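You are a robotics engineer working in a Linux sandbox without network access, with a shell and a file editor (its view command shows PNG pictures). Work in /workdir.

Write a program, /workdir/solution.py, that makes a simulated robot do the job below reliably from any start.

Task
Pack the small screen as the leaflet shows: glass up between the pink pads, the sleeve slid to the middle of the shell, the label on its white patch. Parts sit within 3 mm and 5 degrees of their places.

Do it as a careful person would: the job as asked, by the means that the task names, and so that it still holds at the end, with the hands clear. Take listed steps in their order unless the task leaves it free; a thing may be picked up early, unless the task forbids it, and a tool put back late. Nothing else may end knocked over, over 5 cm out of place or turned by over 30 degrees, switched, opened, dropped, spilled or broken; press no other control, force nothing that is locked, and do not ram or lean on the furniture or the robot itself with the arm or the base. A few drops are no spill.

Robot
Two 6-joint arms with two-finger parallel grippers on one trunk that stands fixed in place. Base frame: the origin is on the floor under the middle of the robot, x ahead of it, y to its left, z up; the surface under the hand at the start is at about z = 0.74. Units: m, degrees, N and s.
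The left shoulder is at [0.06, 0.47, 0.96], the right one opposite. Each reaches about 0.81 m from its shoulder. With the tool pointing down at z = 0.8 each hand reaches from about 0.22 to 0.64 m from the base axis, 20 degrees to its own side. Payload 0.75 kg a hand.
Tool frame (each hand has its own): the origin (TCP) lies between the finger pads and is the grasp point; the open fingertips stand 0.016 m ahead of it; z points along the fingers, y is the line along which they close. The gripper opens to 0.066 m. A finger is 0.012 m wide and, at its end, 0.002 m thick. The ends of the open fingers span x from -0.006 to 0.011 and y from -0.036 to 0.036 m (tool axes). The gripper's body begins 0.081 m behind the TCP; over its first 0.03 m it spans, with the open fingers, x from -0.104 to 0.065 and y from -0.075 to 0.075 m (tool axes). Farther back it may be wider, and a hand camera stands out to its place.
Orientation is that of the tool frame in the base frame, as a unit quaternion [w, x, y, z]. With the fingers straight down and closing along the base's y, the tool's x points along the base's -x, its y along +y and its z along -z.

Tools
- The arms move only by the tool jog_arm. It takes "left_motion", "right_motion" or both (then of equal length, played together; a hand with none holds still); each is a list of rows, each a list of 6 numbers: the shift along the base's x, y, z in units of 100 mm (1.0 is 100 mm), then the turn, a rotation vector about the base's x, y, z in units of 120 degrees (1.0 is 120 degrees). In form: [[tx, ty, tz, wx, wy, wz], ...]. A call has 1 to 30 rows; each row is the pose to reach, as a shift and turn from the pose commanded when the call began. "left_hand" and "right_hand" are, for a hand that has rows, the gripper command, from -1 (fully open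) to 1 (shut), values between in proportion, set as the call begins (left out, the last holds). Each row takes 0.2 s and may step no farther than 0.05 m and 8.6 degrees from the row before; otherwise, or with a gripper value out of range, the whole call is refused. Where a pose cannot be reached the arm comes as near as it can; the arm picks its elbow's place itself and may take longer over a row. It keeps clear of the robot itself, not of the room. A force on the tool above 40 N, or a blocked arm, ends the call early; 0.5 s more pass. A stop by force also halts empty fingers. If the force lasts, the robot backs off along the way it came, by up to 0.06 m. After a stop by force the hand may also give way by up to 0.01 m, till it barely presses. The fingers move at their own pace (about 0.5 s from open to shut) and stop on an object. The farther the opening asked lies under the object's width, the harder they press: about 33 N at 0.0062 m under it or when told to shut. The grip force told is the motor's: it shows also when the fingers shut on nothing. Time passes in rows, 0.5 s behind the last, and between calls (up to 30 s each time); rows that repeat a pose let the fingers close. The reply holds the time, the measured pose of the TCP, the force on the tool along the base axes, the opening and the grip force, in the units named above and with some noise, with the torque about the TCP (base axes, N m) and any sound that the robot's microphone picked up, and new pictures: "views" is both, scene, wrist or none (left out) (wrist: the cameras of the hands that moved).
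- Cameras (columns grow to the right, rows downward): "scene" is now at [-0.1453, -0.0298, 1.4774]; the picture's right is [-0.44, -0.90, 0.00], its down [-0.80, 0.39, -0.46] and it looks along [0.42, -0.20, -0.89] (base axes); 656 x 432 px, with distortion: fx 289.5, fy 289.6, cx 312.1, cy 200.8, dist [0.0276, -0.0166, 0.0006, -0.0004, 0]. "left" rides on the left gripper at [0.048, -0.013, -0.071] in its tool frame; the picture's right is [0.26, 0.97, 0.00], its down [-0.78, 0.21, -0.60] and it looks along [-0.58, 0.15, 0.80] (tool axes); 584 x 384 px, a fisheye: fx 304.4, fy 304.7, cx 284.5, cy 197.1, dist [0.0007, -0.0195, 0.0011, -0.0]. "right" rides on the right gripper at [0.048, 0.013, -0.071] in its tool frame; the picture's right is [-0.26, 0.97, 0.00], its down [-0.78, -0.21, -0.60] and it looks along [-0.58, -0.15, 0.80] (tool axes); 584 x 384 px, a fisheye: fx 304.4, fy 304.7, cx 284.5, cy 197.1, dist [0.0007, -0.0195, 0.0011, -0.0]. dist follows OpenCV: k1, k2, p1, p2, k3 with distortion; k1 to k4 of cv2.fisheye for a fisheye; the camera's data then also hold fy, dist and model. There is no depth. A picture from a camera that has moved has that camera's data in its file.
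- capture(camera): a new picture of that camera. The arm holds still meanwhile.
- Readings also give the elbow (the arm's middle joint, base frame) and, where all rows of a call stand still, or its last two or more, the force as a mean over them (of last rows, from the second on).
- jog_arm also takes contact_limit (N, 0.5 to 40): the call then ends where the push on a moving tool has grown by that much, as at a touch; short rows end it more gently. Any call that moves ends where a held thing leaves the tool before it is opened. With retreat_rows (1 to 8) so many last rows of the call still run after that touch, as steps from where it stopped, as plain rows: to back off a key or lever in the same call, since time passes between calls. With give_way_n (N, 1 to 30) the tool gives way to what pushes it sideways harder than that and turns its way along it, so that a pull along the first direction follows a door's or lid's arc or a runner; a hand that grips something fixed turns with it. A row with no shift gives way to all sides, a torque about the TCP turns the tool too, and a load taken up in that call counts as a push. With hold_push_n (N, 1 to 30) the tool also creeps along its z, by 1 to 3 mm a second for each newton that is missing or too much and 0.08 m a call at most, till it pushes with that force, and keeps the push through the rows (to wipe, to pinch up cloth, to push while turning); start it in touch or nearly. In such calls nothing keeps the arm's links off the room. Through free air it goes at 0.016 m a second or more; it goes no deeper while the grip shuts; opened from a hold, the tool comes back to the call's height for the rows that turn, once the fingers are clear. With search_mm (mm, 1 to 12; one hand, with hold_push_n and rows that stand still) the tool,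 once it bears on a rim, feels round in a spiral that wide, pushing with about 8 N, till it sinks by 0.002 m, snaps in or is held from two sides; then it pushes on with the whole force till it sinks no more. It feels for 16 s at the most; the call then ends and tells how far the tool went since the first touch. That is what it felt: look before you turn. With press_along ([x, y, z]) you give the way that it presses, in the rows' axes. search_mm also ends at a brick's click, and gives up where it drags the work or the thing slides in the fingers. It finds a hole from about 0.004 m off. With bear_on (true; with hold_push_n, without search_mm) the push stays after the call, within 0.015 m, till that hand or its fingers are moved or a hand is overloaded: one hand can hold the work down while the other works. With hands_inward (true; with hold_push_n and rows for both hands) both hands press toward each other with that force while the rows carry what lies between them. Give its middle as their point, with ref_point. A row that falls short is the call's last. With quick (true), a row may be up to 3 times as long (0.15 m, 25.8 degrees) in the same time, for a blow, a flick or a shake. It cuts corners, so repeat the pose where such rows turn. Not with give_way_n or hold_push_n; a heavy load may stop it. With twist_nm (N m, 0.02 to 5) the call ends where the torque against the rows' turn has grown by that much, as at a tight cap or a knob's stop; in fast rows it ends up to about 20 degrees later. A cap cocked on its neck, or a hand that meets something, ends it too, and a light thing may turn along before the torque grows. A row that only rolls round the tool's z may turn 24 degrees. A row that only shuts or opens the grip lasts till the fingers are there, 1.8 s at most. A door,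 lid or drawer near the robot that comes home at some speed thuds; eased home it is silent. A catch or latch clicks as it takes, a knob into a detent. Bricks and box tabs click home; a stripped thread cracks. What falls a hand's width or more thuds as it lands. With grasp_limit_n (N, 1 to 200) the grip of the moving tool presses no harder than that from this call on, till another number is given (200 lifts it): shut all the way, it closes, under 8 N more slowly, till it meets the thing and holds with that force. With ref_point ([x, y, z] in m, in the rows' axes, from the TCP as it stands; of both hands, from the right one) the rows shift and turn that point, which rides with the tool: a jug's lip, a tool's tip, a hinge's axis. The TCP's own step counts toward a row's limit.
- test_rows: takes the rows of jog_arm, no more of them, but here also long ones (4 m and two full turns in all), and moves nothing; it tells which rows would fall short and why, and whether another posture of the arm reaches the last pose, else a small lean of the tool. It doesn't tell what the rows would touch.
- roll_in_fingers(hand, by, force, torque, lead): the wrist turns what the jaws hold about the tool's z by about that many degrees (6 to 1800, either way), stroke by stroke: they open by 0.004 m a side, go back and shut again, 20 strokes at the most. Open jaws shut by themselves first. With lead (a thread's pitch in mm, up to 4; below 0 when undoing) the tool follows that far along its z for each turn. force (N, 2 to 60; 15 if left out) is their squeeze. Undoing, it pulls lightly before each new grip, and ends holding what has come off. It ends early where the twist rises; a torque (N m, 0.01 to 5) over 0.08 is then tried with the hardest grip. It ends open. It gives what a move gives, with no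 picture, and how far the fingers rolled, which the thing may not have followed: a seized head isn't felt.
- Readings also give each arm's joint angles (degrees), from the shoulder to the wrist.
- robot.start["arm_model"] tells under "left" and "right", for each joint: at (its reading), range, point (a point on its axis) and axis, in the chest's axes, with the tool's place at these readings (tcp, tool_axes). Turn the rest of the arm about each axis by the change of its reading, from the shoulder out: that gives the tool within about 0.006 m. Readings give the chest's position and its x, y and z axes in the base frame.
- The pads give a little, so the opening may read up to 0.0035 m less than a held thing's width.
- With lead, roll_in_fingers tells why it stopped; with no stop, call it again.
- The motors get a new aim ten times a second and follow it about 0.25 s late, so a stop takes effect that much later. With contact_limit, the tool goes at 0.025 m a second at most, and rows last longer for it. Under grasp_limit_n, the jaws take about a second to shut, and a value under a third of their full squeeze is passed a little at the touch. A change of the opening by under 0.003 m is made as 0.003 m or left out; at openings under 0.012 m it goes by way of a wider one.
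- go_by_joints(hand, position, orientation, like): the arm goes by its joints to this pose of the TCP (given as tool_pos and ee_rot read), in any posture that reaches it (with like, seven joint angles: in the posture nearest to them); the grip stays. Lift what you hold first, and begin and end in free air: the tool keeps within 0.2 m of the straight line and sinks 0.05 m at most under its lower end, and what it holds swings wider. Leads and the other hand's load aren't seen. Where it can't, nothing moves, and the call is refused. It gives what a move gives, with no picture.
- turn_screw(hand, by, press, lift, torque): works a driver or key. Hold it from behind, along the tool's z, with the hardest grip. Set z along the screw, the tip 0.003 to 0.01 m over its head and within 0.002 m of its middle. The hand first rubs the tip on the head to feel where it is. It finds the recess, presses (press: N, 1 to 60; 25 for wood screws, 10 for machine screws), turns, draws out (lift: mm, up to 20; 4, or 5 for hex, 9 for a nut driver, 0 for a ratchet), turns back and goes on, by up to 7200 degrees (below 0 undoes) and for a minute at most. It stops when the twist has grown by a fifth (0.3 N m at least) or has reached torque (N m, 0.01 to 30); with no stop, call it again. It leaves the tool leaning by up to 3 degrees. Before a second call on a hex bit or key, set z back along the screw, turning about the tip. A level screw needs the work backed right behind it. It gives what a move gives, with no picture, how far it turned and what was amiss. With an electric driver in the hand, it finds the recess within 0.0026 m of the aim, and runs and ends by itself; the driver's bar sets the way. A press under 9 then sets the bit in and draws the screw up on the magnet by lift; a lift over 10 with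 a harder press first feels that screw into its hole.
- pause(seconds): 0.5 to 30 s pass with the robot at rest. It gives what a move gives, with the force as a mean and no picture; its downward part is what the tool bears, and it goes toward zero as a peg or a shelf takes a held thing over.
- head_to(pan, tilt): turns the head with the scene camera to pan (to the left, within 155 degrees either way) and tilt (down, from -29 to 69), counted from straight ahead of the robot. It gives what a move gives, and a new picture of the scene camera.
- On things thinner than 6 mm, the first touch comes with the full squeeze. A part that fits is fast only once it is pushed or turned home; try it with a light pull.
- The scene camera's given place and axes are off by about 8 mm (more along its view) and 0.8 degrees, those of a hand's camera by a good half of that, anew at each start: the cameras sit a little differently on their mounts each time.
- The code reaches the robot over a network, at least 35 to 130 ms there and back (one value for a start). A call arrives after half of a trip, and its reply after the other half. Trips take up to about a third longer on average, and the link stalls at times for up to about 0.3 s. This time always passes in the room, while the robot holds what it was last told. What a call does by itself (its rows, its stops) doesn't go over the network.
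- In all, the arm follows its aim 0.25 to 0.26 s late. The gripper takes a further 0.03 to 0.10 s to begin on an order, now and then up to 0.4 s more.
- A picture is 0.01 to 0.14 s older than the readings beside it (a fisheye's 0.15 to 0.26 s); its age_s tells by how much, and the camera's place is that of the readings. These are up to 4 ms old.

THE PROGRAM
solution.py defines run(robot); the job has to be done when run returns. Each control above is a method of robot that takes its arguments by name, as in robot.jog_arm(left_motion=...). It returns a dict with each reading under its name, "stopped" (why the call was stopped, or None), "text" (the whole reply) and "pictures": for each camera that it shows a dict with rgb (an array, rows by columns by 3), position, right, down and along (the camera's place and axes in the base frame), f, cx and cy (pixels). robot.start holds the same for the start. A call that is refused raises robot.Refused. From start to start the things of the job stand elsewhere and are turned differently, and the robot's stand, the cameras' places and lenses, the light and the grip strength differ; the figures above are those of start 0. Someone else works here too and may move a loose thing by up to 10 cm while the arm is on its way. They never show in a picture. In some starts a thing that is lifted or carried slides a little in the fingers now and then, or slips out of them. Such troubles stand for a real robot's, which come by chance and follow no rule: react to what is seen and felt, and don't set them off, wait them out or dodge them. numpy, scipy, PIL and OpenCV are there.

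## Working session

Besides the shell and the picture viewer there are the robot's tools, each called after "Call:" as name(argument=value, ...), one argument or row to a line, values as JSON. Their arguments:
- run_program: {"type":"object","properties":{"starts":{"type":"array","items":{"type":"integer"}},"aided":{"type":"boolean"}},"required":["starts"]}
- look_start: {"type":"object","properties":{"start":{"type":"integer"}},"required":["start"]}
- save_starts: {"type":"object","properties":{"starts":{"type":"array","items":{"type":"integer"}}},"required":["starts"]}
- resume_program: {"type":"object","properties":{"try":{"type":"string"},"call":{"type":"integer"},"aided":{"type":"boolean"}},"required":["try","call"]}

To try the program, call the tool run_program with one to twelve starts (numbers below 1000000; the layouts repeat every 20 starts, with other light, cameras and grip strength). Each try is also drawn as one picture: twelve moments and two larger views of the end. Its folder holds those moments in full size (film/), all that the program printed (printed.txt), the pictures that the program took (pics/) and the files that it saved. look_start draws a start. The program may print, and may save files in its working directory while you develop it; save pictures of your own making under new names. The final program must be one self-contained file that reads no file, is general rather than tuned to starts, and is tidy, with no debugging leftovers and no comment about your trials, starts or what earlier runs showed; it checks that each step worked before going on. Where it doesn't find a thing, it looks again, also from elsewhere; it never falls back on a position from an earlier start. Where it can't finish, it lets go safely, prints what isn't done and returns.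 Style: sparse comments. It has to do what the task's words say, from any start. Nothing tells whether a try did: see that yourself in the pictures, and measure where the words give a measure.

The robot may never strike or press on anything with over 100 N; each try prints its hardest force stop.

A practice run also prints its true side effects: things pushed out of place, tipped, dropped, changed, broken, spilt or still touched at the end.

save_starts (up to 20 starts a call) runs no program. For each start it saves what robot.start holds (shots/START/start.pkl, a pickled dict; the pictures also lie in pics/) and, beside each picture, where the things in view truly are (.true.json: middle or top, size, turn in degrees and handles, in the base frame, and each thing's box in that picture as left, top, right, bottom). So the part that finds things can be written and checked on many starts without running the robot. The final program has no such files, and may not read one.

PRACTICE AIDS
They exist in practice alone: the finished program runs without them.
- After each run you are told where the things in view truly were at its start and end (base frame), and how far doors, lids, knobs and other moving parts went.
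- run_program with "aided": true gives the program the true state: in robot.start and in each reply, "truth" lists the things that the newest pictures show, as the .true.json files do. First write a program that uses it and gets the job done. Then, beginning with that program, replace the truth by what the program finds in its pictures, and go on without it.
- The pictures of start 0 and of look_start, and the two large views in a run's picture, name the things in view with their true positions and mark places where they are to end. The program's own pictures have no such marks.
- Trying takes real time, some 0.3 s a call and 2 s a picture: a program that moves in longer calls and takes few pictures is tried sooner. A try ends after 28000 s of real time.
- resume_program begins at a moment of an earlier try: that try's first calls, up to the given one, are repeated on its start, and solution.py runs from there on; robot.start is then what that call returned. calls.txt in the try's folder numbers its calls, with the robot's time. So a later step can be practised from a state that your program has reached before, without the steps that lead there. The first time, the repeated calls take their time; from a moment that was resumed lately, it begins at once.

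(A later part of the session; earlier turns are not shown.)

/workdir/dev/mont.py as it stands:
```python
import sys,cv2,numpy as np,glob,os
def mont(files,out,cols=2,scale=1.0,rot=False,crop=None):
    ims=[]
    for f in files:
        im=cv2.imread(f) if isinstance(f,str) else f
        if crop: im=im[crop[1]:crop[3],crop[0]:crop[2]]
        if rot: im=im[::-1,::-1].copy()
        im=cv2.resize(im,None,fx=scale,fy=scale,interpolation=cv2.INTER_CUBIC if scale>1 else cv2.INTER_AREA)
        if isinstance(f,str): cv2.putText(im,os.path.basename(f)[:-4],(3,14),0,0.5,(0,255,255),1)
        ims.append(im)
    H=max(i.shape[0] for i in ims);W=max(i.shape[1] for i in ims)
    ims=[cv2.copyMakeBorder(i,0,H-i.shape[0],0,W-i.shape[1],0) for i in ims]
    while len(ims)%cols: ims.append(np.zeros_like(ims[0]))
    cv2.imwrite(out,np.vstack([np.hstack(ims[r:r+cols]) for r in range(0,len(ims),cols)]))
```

```bash
cd /workdir; cat src/p2_vision.py; cat dev/hook.py; cat dev/y9.py; cat dev/res.py; cat dev/n.sh
```

```text
# ---------------------------------------------------------------- pictures

# A view's fourth channel tells how green a pixel is, and is blind to the step from pink to grey.
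LIGHT, MAGENTA, RED, BLUE, GREEN = np.array([[1 / 3, 1 / 3, 1 / 3, 0], [0.5, -1, 0.5, 0], [1, -1, 0, 0], [-1, 0, 1, 0],
                                             [0, 0, 0, 1]])
# For the colours inside and outside an edge: the channel that falls across it, and the least fall.
EDGES = {(GREY, GROUND): (-GREEN, 3.5), (PINK, GROUND): (RED, 12), (DARK, GROUND): (-LIGHT, 10),
         (BLACK, GROUND): (-LIGHT, 5), (NAVY, GROUND): (-LIGHT, 5), (NAVY, BLACK): (BLUE, 3.5),
         (WHITE, DARK): (LIGHT, 25), (LINER, DARK): (LIGHT, 25), (WHITE, GROUND): (LIGHT, 15), (WHITE, LINER): (BLUE, 9)}


def ramp(x, low, high):
    return np.clip((x - low) / (high - low), 0, 1)


class View:
    """A picture, its lens, and its camera's pose in the base frame."""

    def __init__(self, picture):
        rgb = cv2.GaussianBlur(np.asarray(picture["rgb"], np.float32), (0, 0), 0.7)
        green = np.maximum(-(rgb @ MAGENTA[:3]), 0) * 150 / (rgb.mean(-1) + 40)
        self.image = np.dstack([rgb, green]).astype(np.float32)
        self.focal = np.array([picture["f"], picture.get("fy", picture["f"])])
        self.centre = np.array([picture["cx"], picture["cy"]])
        self.fisheye = picture.get("model") == "fisheye"
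        self.angles = np.linspace(0, 1.5 if self.fisheye else 1.02, 1500)
        r = self.angles if self.fisheye else np.tan(self.angles)
        terms = list(picture.get("dist", []))[:4 if self.fisheye else 2]
        self.radii = r * (1 + sum(k * r ** (2 * i + 2) for i, k in enumerate(terms)))
        u, _, vt = np.linalg.svd(np.c_[picture["right"], picture["down"], picture["along"]])
        self.pose = shift(*picture["position"])
        self.pose[:3, :3] = u @ vt
        self.blockers = []
        self._colours = None

    def pixels(self, points):
        off_axis = np.arctan2(norm(points[..., :2], axis=-1), points[..., 2])
        radius = np.interp(off_axis, self.angles, self.radii, right=FAR)
        return unit(points[..., :2]) * radius[..., None] * self.focal + self.centre

    def rays(self, pixels):
        plane = (pixels - self.centre) / self.focal
        off_axis = np.interp(norm(plane, axis=-1), self.radii, self.angles)[..., None]
        return np.concatenate([unit(plane) * np.sin(off_axis), np.cos(off_axis)], -1)

    def within(self, pixels, margin=4):
        height, width = self.image.shape[:2]
        inside = (pixels > margin).all(-1) & (pixels < [width - 1 - margin, height - 1 - margin]).all(-1)
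        return inside & (norm(pixels - self.centre, axis=-1) < 285) if self.fisheye else inside

    def sample(self, pixels, image=None):
        u, v = np.moveaxis(pixels.astype(np.float32), -1, 0)
        return cv2.remap(self.image if image is None else image, u, v, cv2.INTER_LINEAR,
                         borderMode=cv2.BORDER_REPLICATE)

    def sees(self, points):
        """Which points (camera frame) lie in the picture with no known body before them."""
        seen = self.within(self.pixels(points))
        for body, T in self.blockers:
            seen[seen] = body.cast(T, unit(points[seen]))[0] > norm(points[seen], axis=-1) - MM
        return seen

    def colour(self, name):
        """How well each pixel fits a colour, judged against the green of the table."""
        if self._colours is None:
            logs = np.log(self.image + 8)
            green, lit = -(logs @ MAGENTA), self.image[..., 1] > 45
            level = np.percentile(cv2.blur(green, (7, 7))[lit], 96) if lit.any() else 0.2
            table = lit & (cv2.blur(green, (7, 7)) > 0.65 * level)
            base = np.median(logs[table], 0) if table.any() else np.log([100, 125, 110, 30])
            logs = logs - base
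            light, red = logs @ LIGHT, logs @ RED
            grey = logs @ MAGENTA / max(-(base @ MAGENTA), 0.1)
            yellow = -(logs @ BLUE)
            pink = ramp(red, 0.25, 0.42) * ramp(grey, 1.2, 1.7) * ramp(yellow, 0.9, 0.7) * ramp(light, -0.6, -0.4)
            table = ramp(grey, 0.6, 0.35) * ramp(light, -0.9, -0.6) * ramp(yellow, 0.3, 0.2)
            bright = ramp(light, 0.1, 0.3) * (1 - pink)
            self._colours = {
                "pink": pink, "table": table, "bright": bright,
                "dark": ramp(light, 0.1, -0.1) * (1 - table) * (1 - pink),
                "black": ramp(light, -0.65, -1.0),
                "navy": ramp(-yellow, 0.08, 0.2) * ramp(light, -0.2, -0.5),
                "grey": ramp(grey, 0.4, 0.65) * ramp(light, -0.35, -0.1) * (1 - pink)}
            self._colours = {k: v.astype(np.float32) for k, v in self._colours.items()}
        return self._colours[name]

    def flatten(self, T, xs, ys):
        """The brightness of a plane at T (camera frame), between limits in mm, at two pixels a millimetre."""
        grid = np.stack(np.meshgrid(np.arange(*xs, 0.5), np.arange(*ys, 0.5), [0], indexing="ij"), -1)[:, :, 0] * MM
        light = (self.sample(self.pixels(carry(T, grid))) @ LIGHT).astype(np.float32)
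        return cv2.GaussianBlur(light, (0, 0), 1.2) - cv2.GaussianBlur(light, (0, 0), 8)

    def share(self, name, points):
        """The share of the visible points (camera frame) that show a colour, and how many are visible."""
        points = points[self.sees(points)]
        if not len(points):
            return 0.0, 0
        return float(self.sample(self.pixels(points)[None], self.colour(name)).mean()), len(points)


def find_edges(view, pixels, normals, channels, least, reach):
    """Where the channels fall most along the normals, within reach pixels, and whether they fall enough."""
    steps = np.arange(-reach - 2, reach + 2.01, 0.5)
    across = pixels[:, None] + steps[:, None] * normals[:, None]
    along = (normals[:, ::-1] * [-1, 1])[:, None]
    profile = sum(view.sample(across + k * along) for k in (-1, 0, 1)) / 3
    change = profile[:, :-6] - profile[:, 6:]
    fall = np.einsum("nsc,nc->ns", change, channels)
    peak = (fall[:, 1:-1] >= fall[:, 2:]) & (fall[:, 1:-1] > fall[:, :-2])
    k = (fall[:, 1:-1] * peak * np.exp(-0.5 * (steps[4:-4] / reach) ** 2)).argmax(1)
    rows = np.arange(len(k))
    found = peak[rows, k] & (fall[rows, k + 1] > least)
    # Hue is blurred in these pictures, so the exact place comes from the whole change of colour.
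    steep = np.einsum("nsc,nc->ns", profile[:, :-2] - profile[:, 2:], change[rows, k + 1])
    k = k + 1 + steep[rows[:, None], k[:, None] + np.arange(1, 6)].argmax(1)
    before, at, after = steep[rows, k - 1], steep[rows, k], steep[rows, k + 1]
    offset = steps[k + 1] + np.clip(0.25 * (before - after) / np.minimum(before - 2 * at + after, -1e-6), -0.3, 0.3)
    return pixels + np.where(found, offset, 0)[:, None] * normals, found


def outline(view, body, T):
    """The body's visible colour edges: points, pixels, outward normals, channels and least falls."""
    seen = carry(T, body.points)
    pixels, depth = view.pixels(seen), norm(seen, axis=1)
    normals = unit(view.pixels(carry(T, body.points + 0.1 * MM * body.tangents)) - pixels)[:, ::-1] * [-1, 1]
    keep = view.within(pixels) & (body.cast(T, unit(seen))[0] > depth - MM)
    points, pixels, normals, depth = body.points[keep], pixels[keep], normals[keep], depth[keep]
    far_a, a, b, far_b = (body.cast(T, view.rays(pixels + k * normals))[1] for k in (-1.5, -0.15, 0.15, 1.5))
    pairs = list(zip(np.maximum(a, b), np.minimum(a, b)))
    keep = (far_a == a) & (far_b == b) & np.array([pair in EDGES for pair in pairs], bool)
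    for other, there in view.blockers:
        for k in (-3, 3):
            behind = other.cast(there, view.rays(pixels + k * normals))[0]
            keep &= behind > np.where(np.maximum(a, b) == GREY, FAR - 1, depth - MM)
    normals = np.where((a < b)[:, None], -normals, normals)
    rules = [EDGES[pair] for pair, kept in zip(pairs, keep) if kept]
    return (points[keep], pixels[keep], normals[keep],
            np.array([r[0] for r in rules]).reshape(-1, 4), np.array([r[1] for r in rules]))


def slide_search(view, body, T, reach, swing):
    """The pose near T, slid and turned in its own plane, whose outline has most edges under it."""
    points, _, normals, channels, least = outline(view, body, T)
    if len(points) < 12:
        return T
    pixel = norm(T[:3, 3]) / view.focal[0]
    step = max(2.5 * pixel, reach / 16)
    grid = np.mgrid[-reach:reach + step / 2:step, -reach:reach + step / 2:step, 0:1].reshape(3, -1).T
    side = normals * max(2.5, step / pixel)
    best, best_score = T, -np.inf
    for yaw in np.arange(-swing, swing + 1, 3):
        pixels = view.pixels(carry(T, carry(turn("z", yaw), points) + grid[:, None]))
        fall = ((view.sample(pixels - side) - view.sample(pixels + side)) * channels).sum(-1) / least
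        score = (np.clip(fall, -0.5, 2) * view.within(pixels)).sum(1)
        if score.max() > best_score:
            best, best_score = T @ shift(*grid[score.argmax()]) @ turn("z", yaw), score.max()
    return best


class Fit:
    """A body's pose in a camera's frame, fitted to the edges near a guess with the given covariance."""

    def __init__(self, view, body, guess, spread, reaches=(7, 5, 3, 2, 2)):
        self.T, self.good, self.quality, self.count = guess, False, 0.0, 0
        prior = inv(spread)
        for reach in reaches:
            points, pixels, normals, channels, least = outline(view, body, self.T)
            if len(points) < 12:
                return
            edges, found = find_edges(view, pixels, normals, channels, least, reach)
            for _ in range(3):
                miss, J = slopes(lambda x: ((view.pixels(carry(self.T @ from_twist(x), points)) - edges)
                                            * normals).sum(1), 6)
                weight = found / ((0.25 * reach) ** 2 + miss ** 2)
                self.information = J.T @ (J * weight[:, None])
                pull = J.T @ (weight * miss)
                off = to_twist(inv(guess) @ self.T)
                self.T = self.T @ from_twist(-np.linalg.solve(self.information + prior, pull + prior @ off))
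            close = np.maximum(1, 0.45 * MM * view.focal[0] / norm(carry(self.T, points), axis=1))
            self.pixels, self.hits = pixels, found & (np.abs(miss) < close)
            self.quality, self.count = self.hits.mean(), len(points)
        self.good = self.count > 16 and self.quality > (0.65 if self.count > 30 else 0.85)
        # The step that the edges alone would still ask for, free of the prior's pull.
        self.rest = -np.linalg.solve(self.information + 0.01 * prior, pull)


def spread_of(x, y, z, tilt, yaw):
    return np.diag(np.array([x * MM, y * MM, z * MM, tilt * DEG, tilt * DEG, yaw * DEG]) ** 2)


# A look is a height and zones: colours, weight, outer and inner rectangle (x0, x1, y0, y1 in mm).
def centred(half_x, half_y):
    return -half_x, half_x, -half_y, half_y


LOOKS = {
    "pad": (0.012, [(("pink",), 1, centred(46, 22), None), (("pink",), -0.8, centred(62, 38), centred(53, 29))]),
    "screen": (0.012, [(("black", "navy"), 1, centred(46, 22), None),
                       (("black", "navy"), -0.8, centred(60, 36), centred(53, 29)),
                       (("pink", "table"), -0.6, centred(46, 22), None)]),
    "shell": (0.008, [(("grey",), 1, centred(52, 23), None), (("table",), 0.7, centred(75, 47), centred(65, 37))]),
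    "loaded": (0.010, [(("grey", "pink", "black", "navy"), 0.6, centred(52, 23), None),
                       (("grey",), 0.5, centred(56, 28), centred(50, 25)),
                       (("table",), 0.7, centred(75, 47), centred(65, 37))]),
    "sleeve": (SLEEVE_H, [(("bright",), 0.8, centred(26, 15), None), (("dark",), 1, centred(46, 28), centred(33, 21)),
                          (("table",), 0.4, centred(72, 54), centred(62, 44))]),
    "block": (BLOCK_H, [(("bright",), 1, centred(29, 29), None), (("bright",), 0.3, (-50, -36, -10, 10), None),
                        (("bright",), -0.8, centred(48, 48), centred(37, 37)),
                        (("dark",), 0.15, centred(48, 48), centred(35, 35))]),
    "rest": (0.008, [(("dark", "pink"), 1, centred(60, 140), None),
                     (("table",), 0.6, centred(90, 170), centred(74, 154))]),
    "leaflet": (0.0, [(("grey",), 1, (8, 90, -200, 200), None), (("table",), 1, (-40, -10, -200, 200), None),
                      (("table",), 0.5, (0, 40, -290, 290), (-10, 50, -240, 240))]),
}


def candidates(view, look, area, count=1, yaws=range(0, 180, 6), cell=2.5 * MM):
    """The best places for a look in the picture, seen from above: (score, x, y, yaw)."""
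    height, zones = LOOKS[look]
    half = int(max(np.hypot(*np.abs(z[2]).reshape(2, 2).max(1)) for z in zones) * MM / cell) + 1
    xs = np.arange(area[0] - half * cell, area[1] + half * cell, cell)
    ys = np.arange(area[2] - half * cell, area[3] + half * cell, cell)
    ground = np.stack(np.meshgrid(xs, ys, [TABLE_Z + height], indexing="ij"), -1)[:, :, 0]
    seen = carry(inv(view.pose), ground)
    pixels, known = view.pixels(seen), view.sees(seen) & (norm(seen, axis=-1) < (0.45 if view.fisheye else 2))
    maps = [(2 * view.sample(pixels, np.max([view.colour(c) for c in z[0]], 0)) - 1) * known for z in zones]
    kernel = np.stack(np.mgrid[-half:half + 1, -half:half + 1], -1) * cell / MM
    scores = []
    for yaw in yaws:
        x, y = np.moveaxis(kernel @ turn("z", yaw)[:2, :2], -1, 0)
        total = 0
        for (_, weight, *rectangles), image in zip(zones, maps):
            outer, inner = (np.zeros(x.shape, bool) if r is None else (x > r[0]) & (x < r[1]) & (y > r[2]) & (y < r[3])
                            for r in rectangles)
            mask = (outer & ~inner).astype(np.float32)
            total = total + cv2.matchTemplate(image.astype(np.float32), mask, cv2.TM_CCORR) * weight / mask.sum()
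        scores.append(total / sum(abs(z[1]) for z in zones))
    best, best_yaw = np.max(scores, 0), np.argmax(scores, 0)
    xs, ys, found = xs[half:-half], ys[half:-half], []
    for _ in range(count):
        i, j = np.unravel_index(best.argmax(), best.shape)
        found.append((float(best[i, j]), xs[i], ys[j], yaws[best_yaw[i, j]]))
        best[np.hypot(xs[:, None] - xs[i], ys - ys[j]) < 0.04] = -1
    return found


# Straight outline edges of a finger (mm, y from its gripping face): tip, far side, back.
FINGER_EDGES = (((6.2, 0, 16.03), (0.6, 0, 15.61), 6, 1), ((-2.83, 0.41, 11.38), (-21.85, 5.72, -40.96), 25, 1),
                ((9.12, 3.15, 12.97), (16.37, 19.0, -23.24), 25, -1))


def fit_mount(shots, nominal):
    """The camera's pose in the tool frame, from its views of the fingers: [(view, opening)]."""
    points = np.vstack([np.linspace(a, b, n) for a, b, n, _ in FINGER_EDGES]) * MM
    tangents = np.vstack([[unit(np.subtract(b, a))] * n for a, b, n, _ in FINGER_EDGES]) * 0.1 * MM
    outward = np.concatenate([[side * sign] * n for side in (1, -1) for _, _, n, sign in FINGER_EDGES])

    def edges_of(view, width, mount, offset=0):
        one = points + offset + [0, width / 2, 0]
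        return view.pixels(carry(inv(mount), np.vstack([one, one * [1, -1, 1]])))

    def normals_of(view, width, mount):
        ahead = edges_of(view, width, mount, tangents) - edges_of(view, width, mount)
        return unit(ahead)[:, ::-1] * [-1, 1] * outward[:, None]

    def contrast(mount):
        view, width = shots[0]
        pixels = edges_of(view, width, mount)[None]
        return np.minimum((view.sample(pixels + side) - view.sample(pixels - side)) @ LIGHT, 30).sum()

    side = 4 * normals_of(*shots[0], nominal)
    grid = np.mgrid[-10:11:2, -10:11:2, -18:19:3].reshape(3, -1).T * MM
    mount = max((nominal @ shift(*d) for d in grid), key=contrast)
    prior = inv(spread_of(3, 3, 6.5, 0.3, 0.3))
    for reach in (10, 6, 4, 2, 2):
        marks = []
        for view, width in shots:
            pixels, normals = edges_of(view, width, mount), normals_of(view, width, mount)
            edges, found = find_edges(view, pixels, normals, np.tile(-LIGHT, (len(pixels), 1)), 16, reach)
            marks.append((edges, normals, found & view.within(pixels)))
        found = np.concatenate([m[2] for m in marks])
        for _ in range(3):
            miss, J = slopes(lambda x: np.concatenate([((edges_of(*shot, mount @ from_twist(x)) - m[0]) * m[1]).sum(1)
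                                                       for shot, m in zip(shots, marks)]), 6)
            weight = found / ((0.2 * reach) ** 2 + miss ** 2)
            pull = J.T @ (weight * miss) + prior @ to_twist(inv(nominal) @ mount)
            mount = mount @ from_twist(-np.linalg.solve(J.T @ (J * weight[:, None]) + prior, pull))
    return mount, (found & (np.abs(miss) < 0.7)).mean()


import pickle, time, traceback, os
LOG = []; FITS = []; REPLAY = globals().get('REPLAY')
class Rec:
    def __init__(s, r):
        s.r = r; s.start = r.start; s.Refused = r.Refused; s.n = globals().get("CALL0", 0); LOG.append(('start', {}, r.start))
    def __getattr__(s, n):
        def f(**k):
            o = getattr(s.r, n)(**k); s.n += 1; LOG.append((n, k, o)); return o
        return f
def note(*a):
    with open('notes.txt', 'a') as f: print('[%d]' % REC.n, *a, file=f)
def sv(T): return '(%.1f %.1f %.1f | %.1f %.1f %.1f)' % (*T[:3, 3] * 1000, *Rotation.from_matrix(T[:3, :3]).as_euler('xyz', degrees=True))
_fit = Fit.__init__
def _fit2(s, view, body, guess, *a, **k):
    _fit(s, view, body, guess, *a, **k)
    if hasattr(s, 'pixels'): FITS.append((REC.n, s.pixels, s.hits, s.good))
    World.lastfit = s
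Fit.__init__ = _fit2
_absorb = World.absorb
def _absorb2(s, arm, thing, fit, *a, **k):
    before = thing.pose; cam = arm.pose @ arm.camera; m = cam @ fit.T @ from_twist(fit.rest)
    ok = _absorb(s, arm, thing, fit, *a, **k)
    LOG.append(('fit', dict(side=arm.side, name=thing.name, T=fit.T, n=REC.n, ok=ok, q=arm.q, cam=arm.camera, width=arm.width, pose=thing.pose), None))
    note('   ', arm.side[0], thing.name.ljust(10), 'q %.2f n %3d d %3.0f chi %5.1f' % (fit.quality, fit.count, norm(fit.T[:3, 3]) * 1000, s.surprise), 'inn', sv(inv(before) @ m), sv(thing.pose) if ok else 'REJECTED')
    return ok
World.absorb = _absorb2
_tl = World.track_load
def _tl2(s, view, holder):
    g = holder.grip; ok = _tl(s, view, holder); f = World.lastfit
    note('    load', holder.held.name, 'q %.2f n %d' % (f.quality, f.count), 'inn', sv(inv(g) @ holder.grip), 'grip', sv(inv(holder.grip)) if ok else 'FAILED')
    return ok
World.track_load = _tl2
_settle = Arm.settle
def _settle2(s, goal, *a, **k):
    n = REC.n; ok = _settle(s, goal, *a, **k)
    note('    settle', s.side[0], REC.n - n, 'off', sv(inv(goal) @ s.pose))
    return ok
Arm.settle = _settle2
_sink = Arm.sink_to
def _sink2(s, h):
    n = REC.n; p = s.pose; _sink(s, h)
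    note('    sink', s.side[0], REC.n - n, 'off %.1f' % ((s.pose[2, 3] - h) * 1000), 'moved', sv(inv(p) @ s.pose))
Arm.sink_to = _sink2
_open = Arm.open_to
def _open2(s, width, *a, **k):
    p = s.pose; _open(s, width, *a, **k)
    note('    open', s.side[0], '%.1f -> %.1f f %.1f' % (width * 1000, s.width * 1000, s.squeeze), 'moved', (s.pose - p)[:3, 3] * 1000)
Arm.open_to = _open2
_look = World.look
def _look2(s, arm, *wanted):
    ok = _look(s, arm, *wanted)
    cam = arm.pose @ arm.camera
    LOG.append(('dev', dict(kind='look', n=REC.n, side=arm.side, width=arm.width, cam=cam, tip=arm.pose, wanted=[t.name for t in wanted], poses={t.name: t.pose for t in s.lying()}), None))
    note('look', arm.side, [t.name for t in wanted], 'ok' if ok else 'MISSING q %.2f n %d' % (World.lastfit.quality, World.lastfit.count), sv(arm.pose), 'dq', arm.errors[:6], 'z %.1f' % (arm.errors[6] * 1000))
    return ok
World.look = _look2
_run = run
def run(robot):
    global REC
    np.set_printoptions(precision=2, suppress=True, linewidth=170)
    REC = Rec(robot)
    try: _run(REC)
    except Exception: note(traceback.format_exc()); print(traceback.format_exc()[-700:])
    finally: pickle.dump(LOG, open('log.pkl', 'wb')); pickle.dump(FITS, open('fits.pkl', 'wb'))
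_refine = World.refine
def _refine2(s, arm, thing):
    ok = _refine(s, arm, thing)
    if not ok: note('    refine failed q %.2f n %d' % (World.lastfit.quality, World.lastfit.count))
    return ok
World.refine = _refine2
def snapshot(w):
    arms={a.side:{k:(v.name if k=='held' and v else v) for k,v in vars(a).items() if k not in('robot','reply')} for a in w.arms}
    things=[{k:v for k,v in vars(t).items() if k not in('kind','body')} for t in w.things.values()]
    rest={k:v for k,v in vars(w).items() if isinstance(v,(np.ndarray,float,int,bool,np.floating)) or v is None}
    return pickle.dumps(dict(arms=arms,things=things,rest=rest,fixed=[T for b,T in w.fixed],parts=[list(w.things.values()).index(p) for p in w.parts]))
SNAPS={}
_look3=World.look
def _look4(s,arm,*wanted):
    ok=_look3(s,arm,*wanted); SNAPS[REC.n]=snapshot(s); return ok
World.look=_look4
_run3=run
def run(robot):
    try: _run3(robot)
    finally: pickle.dump(SNAPS,open('snaps.pkl','wb'))
def run(robot):
    w=restore(robot)
    part=next(p for p in w.parts if p.pose is not None)
    try: w.attempt(lambda: w.load(part),6)
    except Trouble as e: print('gave up',e)
# res.py RUN CALL codefile : builds solution.py that goes on from the world state at that call (a look)
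import sys,pickle,base64,zlib,glob,os,subprocess
d=glob.glob('/workdir/runs/'+sys.argv[1])[0]; call=int(sys.argv[2])
if os.path.exists(d+'/snaps.pkl'):
    S=pickle.load(open(d+'/snaps.pkl','rb')); assert call in S,sorted(S); blob=S[call]
else:
    from replay import *
    G,loc=replay(sys.argv[1],call+1); h=open('/workdir/dev/hook.py').read(); exec(h[h.index('def snapshot'):h.index('SNAPS={}')],G); blob=G['snapshot'](loc['run']['w'])
open('/workdir/dev/xr.py','w').write('''

import base64,zlib,pickle
CALL0=%d
STATE=pickle.loads(zlib.decompress(base64.b64decode(%r)))
def restore(robot):
    def init(s,robot,side): s.trunk_gap=0.011; vars(s).update(STATE['arms'][side]); s.robot=robot
    Arm.__init__=init; w=Job(robot); T=list(w.things.values())
    for t,d in zip(T,STATE['things']): vars(t).update(d)
    vars(w).update(STATE['rest']); w.last_view=None; w.parts=[T[i] for i in STATE['parts']]
    w.fixed=list(zip((TRUNK,LEAFLET),STATE['fixed'])); w.shell.body=shell_body(w.level)
    for a in w.arms:
        if a.held: a.held=[t for t in T if t.name==a.held][0]
    return w
'''%(call,base64.b64encode(zlib.compress(blob)))+open('/workdir/dev/'+sys.argv[3]).read())
print(subprocess.run('./build.sh dev/xr.py dev/hook.py',shell=True,cwd='/workdir',capture_output=True,text=True).stdout)
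#!/bin/bash
# n.sh run a b : notes between calls a and b, compact
awk -v a=${2:-0} -v b=${3:-99999} '{n=substr($1,2)+0; if ($1 ~ /^\[/) p=(n>=a && n<=b); if (p) print}' /workdir/runs/$1/notes.txt | grep -vE '^\[[0-9]*\] look.* ok | rest  |open . 66' | sed -E 's/ +/ /g; s/ dq .*//' | cut -c1-135
```

```bash
cd /workdir/dev; ./n.sh 056_start52 120 200 | head -90; cat show.py
```

```text
[121] load first pad q 1.00 n 117 inn (-0.1 0.0 -0.0 | 0.1 -0.1 0.0) grip (-3.0 -0.0 -1.3 | 179.8 -0.2 179.9)
[121] l shell q 0.96 n 25 d 112 chi 1.6 inn (-0.2 -0.1 -0.3 | 0.8 -0.3 -0.1) (298.7 -29.3 740.0 | -0.0 -0.0 -64.5)
[121] gate (-47.4 -0.2 16.4 | 0.2 -4.3 0.0)
[131] settle l 10 off (-0.1 -0.1 0.2 | -0.1 0.2 0.0)
[131] gate (-47.1 -0.1 16.0 | 0.1 -4.8 -0.0)
[135] sink l 4 off 1.4 moved (5.1 0.4 12.7 | -0.2 1.3 0.1)
[135] down (-2.3 0.3 6.9 | 0.3 -3.5 -0.1)
[136] open l 60.0 -> 59.8 f 0.1 moved [-0.03 -0.11 -0.11]
[142] l shell q 0.99 n 105 d 148 chi 1.1 inn (-2.1 0.3 0.1 | 0.5 -0.1 -0.2) (297.9 -27.3 740.0 | -0.0 -0.0 -64.7)
[142] seat first pad share 1.00 1.00/12 1.00/12 1.00/12 1.00/12 1.00/12 1.00/12
[145] l shell q 0.86 n 98 d 212 chi 2.2 inn (-0.2 -0.6 0.3 | 0.5 -0.8 -0.0) (297.7 -27.2 740.0 | -0.0 -0.0 -64.6)
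[148] l screen q 0.94 n 453 d 217 chi 1.2 inn (16.3 8.1 2.9 | 0.4 0.3 -2.7) (327.8 224.8 752.8 | 0.4 0.3 3.3)
[151] l screen q 0.93 n 363 d 139 chi 3.2 inn (-0.5 -0.0 0.3 | -0.6 -0.4 0.0) (327.8 224.3 753.3 | -0.0 0.2 3.3)
[154] l screen q 0.89 n 344 d 116 chi 0.3 inn (0.0 -0.0 0.1 | -0.0 -0.1 -0.0) (327.9 224.2 753.3 | -0.1 0.1 3.3)
[159] settle l 4 off (0.2 -0.4 1.1 | 0.2 0.2 -0.1)
[161] sink l 2 off 0.6 moved (-0.2 0.1 1.3 | -0.1 0.1 -0.0)
[163] open l 0.0 -> 48.5 f 7.7 moved [-0.06 1.5 -0.47]
[166] load screen q 0.91 n 241 inn (0.2 0.1 0.5 | 0.0 -0.0 0.2) grip (-2.2 -0.1 -2.8 | 179.8 -0.3 179.8)
[169] TROUBLE the left arm was stopped: stopped in row 3 (left hand): the held thing left the tool; the commanded pose is now the measu
[175] l shell q 0.95 n 64 d 211 chi 1.0 inn (-0.5 0.0 0.8 | -1.4 -0.1 0.1) (298.0 -27.5 740.0 | 0.0 -0.0 -64.7)
[178] l shell q 0.97 n 65 d 148 chi 2.4 inn (-0.4 0.4 -1.1 | 0.4 -0.6 -0.4) (297.9 -27.4 740.0 | 0.0 -0.0 -64.7)
[178] seat screen share 0.18 1.00/12 0.97/12 0.00/12 1.00/12 0.00/6 1.00/12
[183] r shell q 0.94 n 51 d 248 chi 2.8 inn (1.1 -0.0 1.4 | -1.4 -0.6 -0.2) (298.2 -27.5 740.0 | 0.0 -0.0 -64.7)
[183] r screen q 0.91 n 503 d 227 chi 22.9 inn (-3.7 -7.2 -21.5 | 23.4 5.8 -0.2) (263.0 -43.0 749.2 | 22.9 0.4 -64.7)
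[183] TROUBLE no hand can bring the screen to the shell
[188] l screen q 0.88 n 393 d 193 chi 2.9 inn (0.1 0.1 -1.1 | 1.5 0.2 0.0) (262.9 -43.1 748.7 | 23.9 0.5 -64.7)
[188] l shell q 0.96 n 69 d 211 chi 0.7 inn (0.0 -0.1 0.5 | -0.1 -0.3 0.0) (297.8 -27.7 740.0 | 0.0 -0.0 -64.7)
[191] l screen q 0.91 n 263 d 129 chi 0.7 inn (-0.3 -0.1 -0.3 | -0.1 -0.2 0.1) (262.7 -43.0 748.6 | 23.8 0.5 -64.7)
[191] l shell q 1.00 n 54 d 148 chi 0.3 inn (-0.1 -0.0 -0.0 | -0.3 -0.2 0.0) (297.7 -27.7 740.0 | 0.0 -0.0 -64.7)
[191] seat screen share 0.15 0.82/11 1.00/5 0.19/12 1.00/10 0.00/9 1.00/12
[196] r shell q 0.93 n 60 d 233 chi 2.0 inn (0.0 -0.7 0.1 | 0.1 -0.3 0.1) (297.6 -27.7 740.0 | 0.0 -0.0 -64.7)
[196] r screen q 0.86 n 477 d 210 chi 2.0 inn (0.1 -0.1 0.7 | -0.1 0.2 0.1) (262.7 -43.0 748.9 | 23.8 0.6 -64.6)
[196] TROUBLE no hand can bring the screen to the shell
# show.py run n1 n2 ... [s=scale] [c=cols] [crop=x0,y0,x1,y1] [raw]
import sys,pickle,cv2,numpy as np,glob
from mont import mont
run=glob.glob('/workdir/runs/'+sys.argv[1])[0]; o=dict(a.split('=') for a in sys.argv[2:] if '=' in a)
L=[l for l in pickle.load(open(run+'/log.pkl','rb')) if l[0] not in('dev','fit')]; import re; _m=re.search(r'^CALL0=(\d+)',open(run+'/solution.py').read(),re.M); L=[('x',{},{})]*(int(_m[1]) if _m else 0)+L; F=pickle.load(open(run+'/fits.pkl','rb'))
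s=float(o.get('s',0.8)); ims=[]; have=[i for i,l in enumerate(L) if i and l[2].get('pictures')]
ns=[]
for a in sys.argv[2:]:
    if a.isdigit(): ns.append(min(have,key=lambda i:abs(i-int(a))))
    elif '-' in a and '=' not in a: x,y=map(int,a.split('-')); ns+=[i for i in have if x<=i<=y]
for n in ns:
  for cam,p in L[n][2]['pictures'].items():
    im=cv2.resize(np.asarray(p['rgb'])[...,::-1],None,fx=s,fy=s,interpolation=cv2.INTER_CUBIC if s>1 else cv2.INTER_AREA)
    if 'g' in o: im=(255*(im/255.)**float(o['g'])).astype(np.uint8)
    if 'raw' not in sys.argv:
        for k,px,hit,good in F:
            if k==n:
                for u,h in zip(px,hit): cv2.circle(im,tuple(((u+.5)*s-.5).round().astype(int).tolist()),1,((0,255,0) if good else (255,200,0)) if h else (0,0,255),-1)
    if cam!='scene': im=im[::-1,::-1].copy()
    if 'crop' in o: c=[int(int(v)*s) for v in o['crop'].split(',')]; im=im[c[1]:c[3],c[0]:c[2]].copy()
    cv2.putText(im,f'{n} {cam}',(3,14),0,0.5,(0,255,255),1); ims.append(im)
mont(ims,'/workdir/v/'+o.get('o','a')+'.png',int(o.get('c',3))); print(ns)
```

```bash
cd /workdir/dev; python show.py 056_start52 175 183 188 191 s=1 c=2 raw; ./n.sh 058_start52 | head -50
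```

```text
[175, 183, 188, 191]
[191] l shell q 0.91 n 80 d 236 chi 1.4 inn (-0.2 -0.5 0.7 | -0.2 -0.3 -0.0) (297.8 -27.7 740.0 | 0.0 -0.0 -64.7)
[191] l screen q 0.85 n 524 d 213 chi 2.8 inn (-0.1 -0.2 -0.7 | 0.5 0.4 0.1) (262.4 -43.1 748.3 | 23.9 0.6 -64.6)
[194] l screen q 0.87 n 391 d 192 chi 0.7 inn (-0.2 -0.0 -0.2 | 0.3 -0.1 -0.1) (262.4 -43.1 748.3 | 24.0 0.5 -64.7)
[194] l shell q 0.94 n 68 d 211 chi 0.4 inn (-0.1 0.0 0.3 | -0.5 -0.1 -0.0) (297.3 -27.8 740.0 | -0.0 -0.0 -64.7)
[197] l screen q 0.92 n 279 d 130 chi 0.7 inn (-0.1 -0.1 -0.0 | -0.3 -0.4 0.1) (262.3 -43.1 748.2 | 23.9 0.5 -64.7)
[197] l shell q 0.94 n 54 d 149 chi 0.7 inn (0.1 -0.0 -0.0 | -0.9 -0.1 0.1) (297.3 -27.8 740.0 | -0.0 -0.0 -64.7)
[197] seat screen share 0.15 0.80/10 1.00/6 0.33/12 1.00/9 0.00/7 1.00/12
[202] r shell q 0.95 n 62 d 232 chi 2.3 inn (0.2 -0.6 0.4 | 0.3 -0.5 -0.0) (297.3 -27.8 740.0 | -0.0 -0.0 -64.7)
[202] r screen q 0.88 n 477 d 209 chi 1.9 inn (-0.0 -0.1 1.0 | -0.1 0.1 0.1) (262.4 -43.0 748.5 | 23.9 0.5 -64.7)
[207] l shell q 1.00 n 53 d 170 chi 0.9 inn (-0.4 0.3 -0.3 | 0.5 -0.7 -0.2) (297.3 -27.6 740.0 | -0.0 -0.0 -64.7)
[207] l screen q 0.98 n 329 d 156 chi 1.7 inn (-0.2 -0.2 -0.4 | -0.3 -0.3 0.1) (262.1 -42.7 748.5 | 23.8 0.5 -64.6)
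[208] open l 13.0 -> 13.2 f 0.0 moved [0.25 0.33 0.19]
[209] settle l 0 off (-0.5 -0.4 -1.9 | 0.2 -0.0 -0.1)
[211] sink l 2 off -1.6 moved (-2.4 3.4 7.3 | -0.6 0.1 0.2)
[212] drag 0.06 239.99999999999997 (-0.5 1.9 0.1 | -0.8 0.2 -0.1) [-2.1, 1.9, 3.4]
[214] dragged (-1.2 -1.8 1.0 | 0.0 0.0 0.0) [-3.4, 8.0, 1.6]
[214] TROUBLE no hand can bring the screen to the shell
[221] l screen q 1.00 n 310 d 194 chi 23.2 inn (-32.6 48.5 7.6 | 22.5 0.1 -0.0) (262.1 -44.9 747.3 | 22.1 -0.1 -64.7)
[225] l shell q 0.97 n 67 d 209 chi 1.9 inn (0.4 0.3 1.3 | -0.6 -0.3 -0.1) (297.7 -27.6 740.0 | -0.0 -0.0 -64.7)
[228] l screen q 0.92 n 290 d 130 chi 2.6 inn (-1.7 0.0 0.3 | 0.8 0.1 -0.1) (261.6 -44.0 747.4 | 22.5 0.2 -64.6)
[228] l shell q 0.98 n 54 d 149 chi 1.0 inn (-0.1 0.1 -0.4 | -0.6 -0.2 -0.0) (297.8 -28.0 740.0 | -0.0 -0.0 -64.6)
[228] seat screen share 0.15 0.90/10 1.00/5 0.33/12 1.00/10 0.00/6 1.00/12
[233] r shell q 0.90 n 59 d 233 chi 0.7 inn (-0.3 0.1 -0.5 | -0.3 -0.4 -0.2) (297.5 -27.8 740.0 | -0.0 -0.0 -64.6)
[233] r screen q 0.85 n 477 d 209 chi 1.8 inn (0.0 0.0 1.2 | 0.5 0.3 0.0) (261.4 -43.9 748.1 | 22.6 0.3 -64.5)
[238] l shell q 1.00 n 54 d 170 chi 0.8 inn (0.1 0.3 0.1 | 0.4 -0.8 -0.2) (297.6 -27.7 740.0 | -0.0 -0.0 -64.6)
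[238] l screen q 0.95 n 330 d 155 chi 0.8 inn (-0.1 -0.2 -0.1 | -0.2 -0.1 0.0) (261.3 -43.8 748.1 | 22.6 0.3 -64.5)
[239] open l 13.0 -> 12.7 f 0.0 moved [-0.08 0.91 0.11]
[241] settle l 1 off (0.0 -1.5 -1.9 | 0.5 -0.0 -0.0)
[243] sink l 2 off -0.3 moved (-1.7 2.2 6.4 | -0.5 0.1 -0.2)
[244] drag 0.049999999999999996 239.99999999999997 (-0.2 0.1 0.8 | -0.6 0.2 -0.3) [-2.4, 3.7, 3.3]
[246] dragged (-1.8 -2.1 1.5 | 0.4 -0.1 0.2) [-0.2, 1.2, 1.3]
[246] TROUBLE no hand can bring the screen to the shell
[253] l screen q 0.99 n 353 d 193 chi 19.3 inn (-26.4 40.9 7.0 | 21.5 0.0 -0.0) (261.8 -45.9 746.8 | 21.2 -0.1 -64.6)
[258] l shell q 0.94 n 68 d 209 chi 0.6 inn (0.3 0.7 0.4 | -0.5 -0.4 -0.1) (298.4 -27.6 740.0 | -0.0 -0.0 -64.5)
[262] l screen q 0.92 n 283 d 131 chi 1.6 inn (-0.8 0.3 0.9 | 0.7 0.5 -0.1) (261.6 -45.5 747.4 | 21.7 0.3 -64.5)
[262] l shell q 0.93 n 55 d 150 chi 1.0 inn (-0.1 0.3 -0.4 | -0.6 -0.3 -0.1) (298.5 -27.7 740.0 | -0.0 -0.0 -64.5)
[262] seat screen share 0.09 1.00/10 1.00/6 0.30/12 1.00/9 0.00/6 1.00/12
[267] r shell q 0.95 n 57 d 233 chi 0.3 inn (-0.1 0.1 -0.0 | 0.3 -0.2 -0.0) (298.6 -27.6 740.0 | -0.0 -0.0 -64.5)
[267] r screen q 0.85 n 477 d 209 chi 0.3 inn (-0.0 0.1 0.5 | 0.1 0.0 0.0) (261.7 -45.4 747.7 | 21.8 0.3 -64.5)
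[272] l shell q 1.00 n 52 d 169 chi 0.2 inn (0.2 0.1 0.1 | -0.4 -0.1 0.1) (298.6 -27.6 740.0 | -0.0 -0.0 -64.4)
[272] l screen q 0.93 n 367 d 154 chi 1.2 inn (-0.2 -0.2 -0.1 | -0.1 -0.1 0.1) (261.6 -45.4 747.8 | 21.8 0.3 -64.4)
[273] open l 13.0 -> 13.2 f 0.0 moved [ 0.36 -0.1 0.38]
[278] settle l 4 off (0.2 1.7 0.8 | -0.2 0.1 0.0)
[280] sink l 2 off -0.1 moved (-1.1 2.8 3.8 | -0.5 0.0 -0.2)
[281] drag 0.049999999999999996 239.99999999999997 (0.7 3.5 1.1 | -0.9 0.2 -0.4) [-0.4, 2.9, 3.3]
[283] dragged (-1.7 -2.2 1.8 | 0.3 -0.2 0.1) [0.9, -0.3, 0.4]
[283] TROUBLE no hand can bring the screen to the shell
[289] l screen q 0.99 n 384 d 194 chi 19.1 inn (-27.0 40.9 7.1 | 21.2 0.0 -0.0) (261.8 -46.8 746.9 | 20.9 -0.1 -64.5)
[293] l shell q 0.94 n 68 d 210 chi 1.2 inn (0.2 0.1 0.8 | -0.6 -0.4 -0.2) (298.9 -27.5 740.0 | -0.0 -0.0 -64.5)
[296] l screen q 0.92 n 279 d 131 chi 1.0 inn (-0.7 0.0 0.6 | 0.4 0.4 -0.1) (261.6 -46.5 747.2 | 21.2 0.2 -64.4)
```

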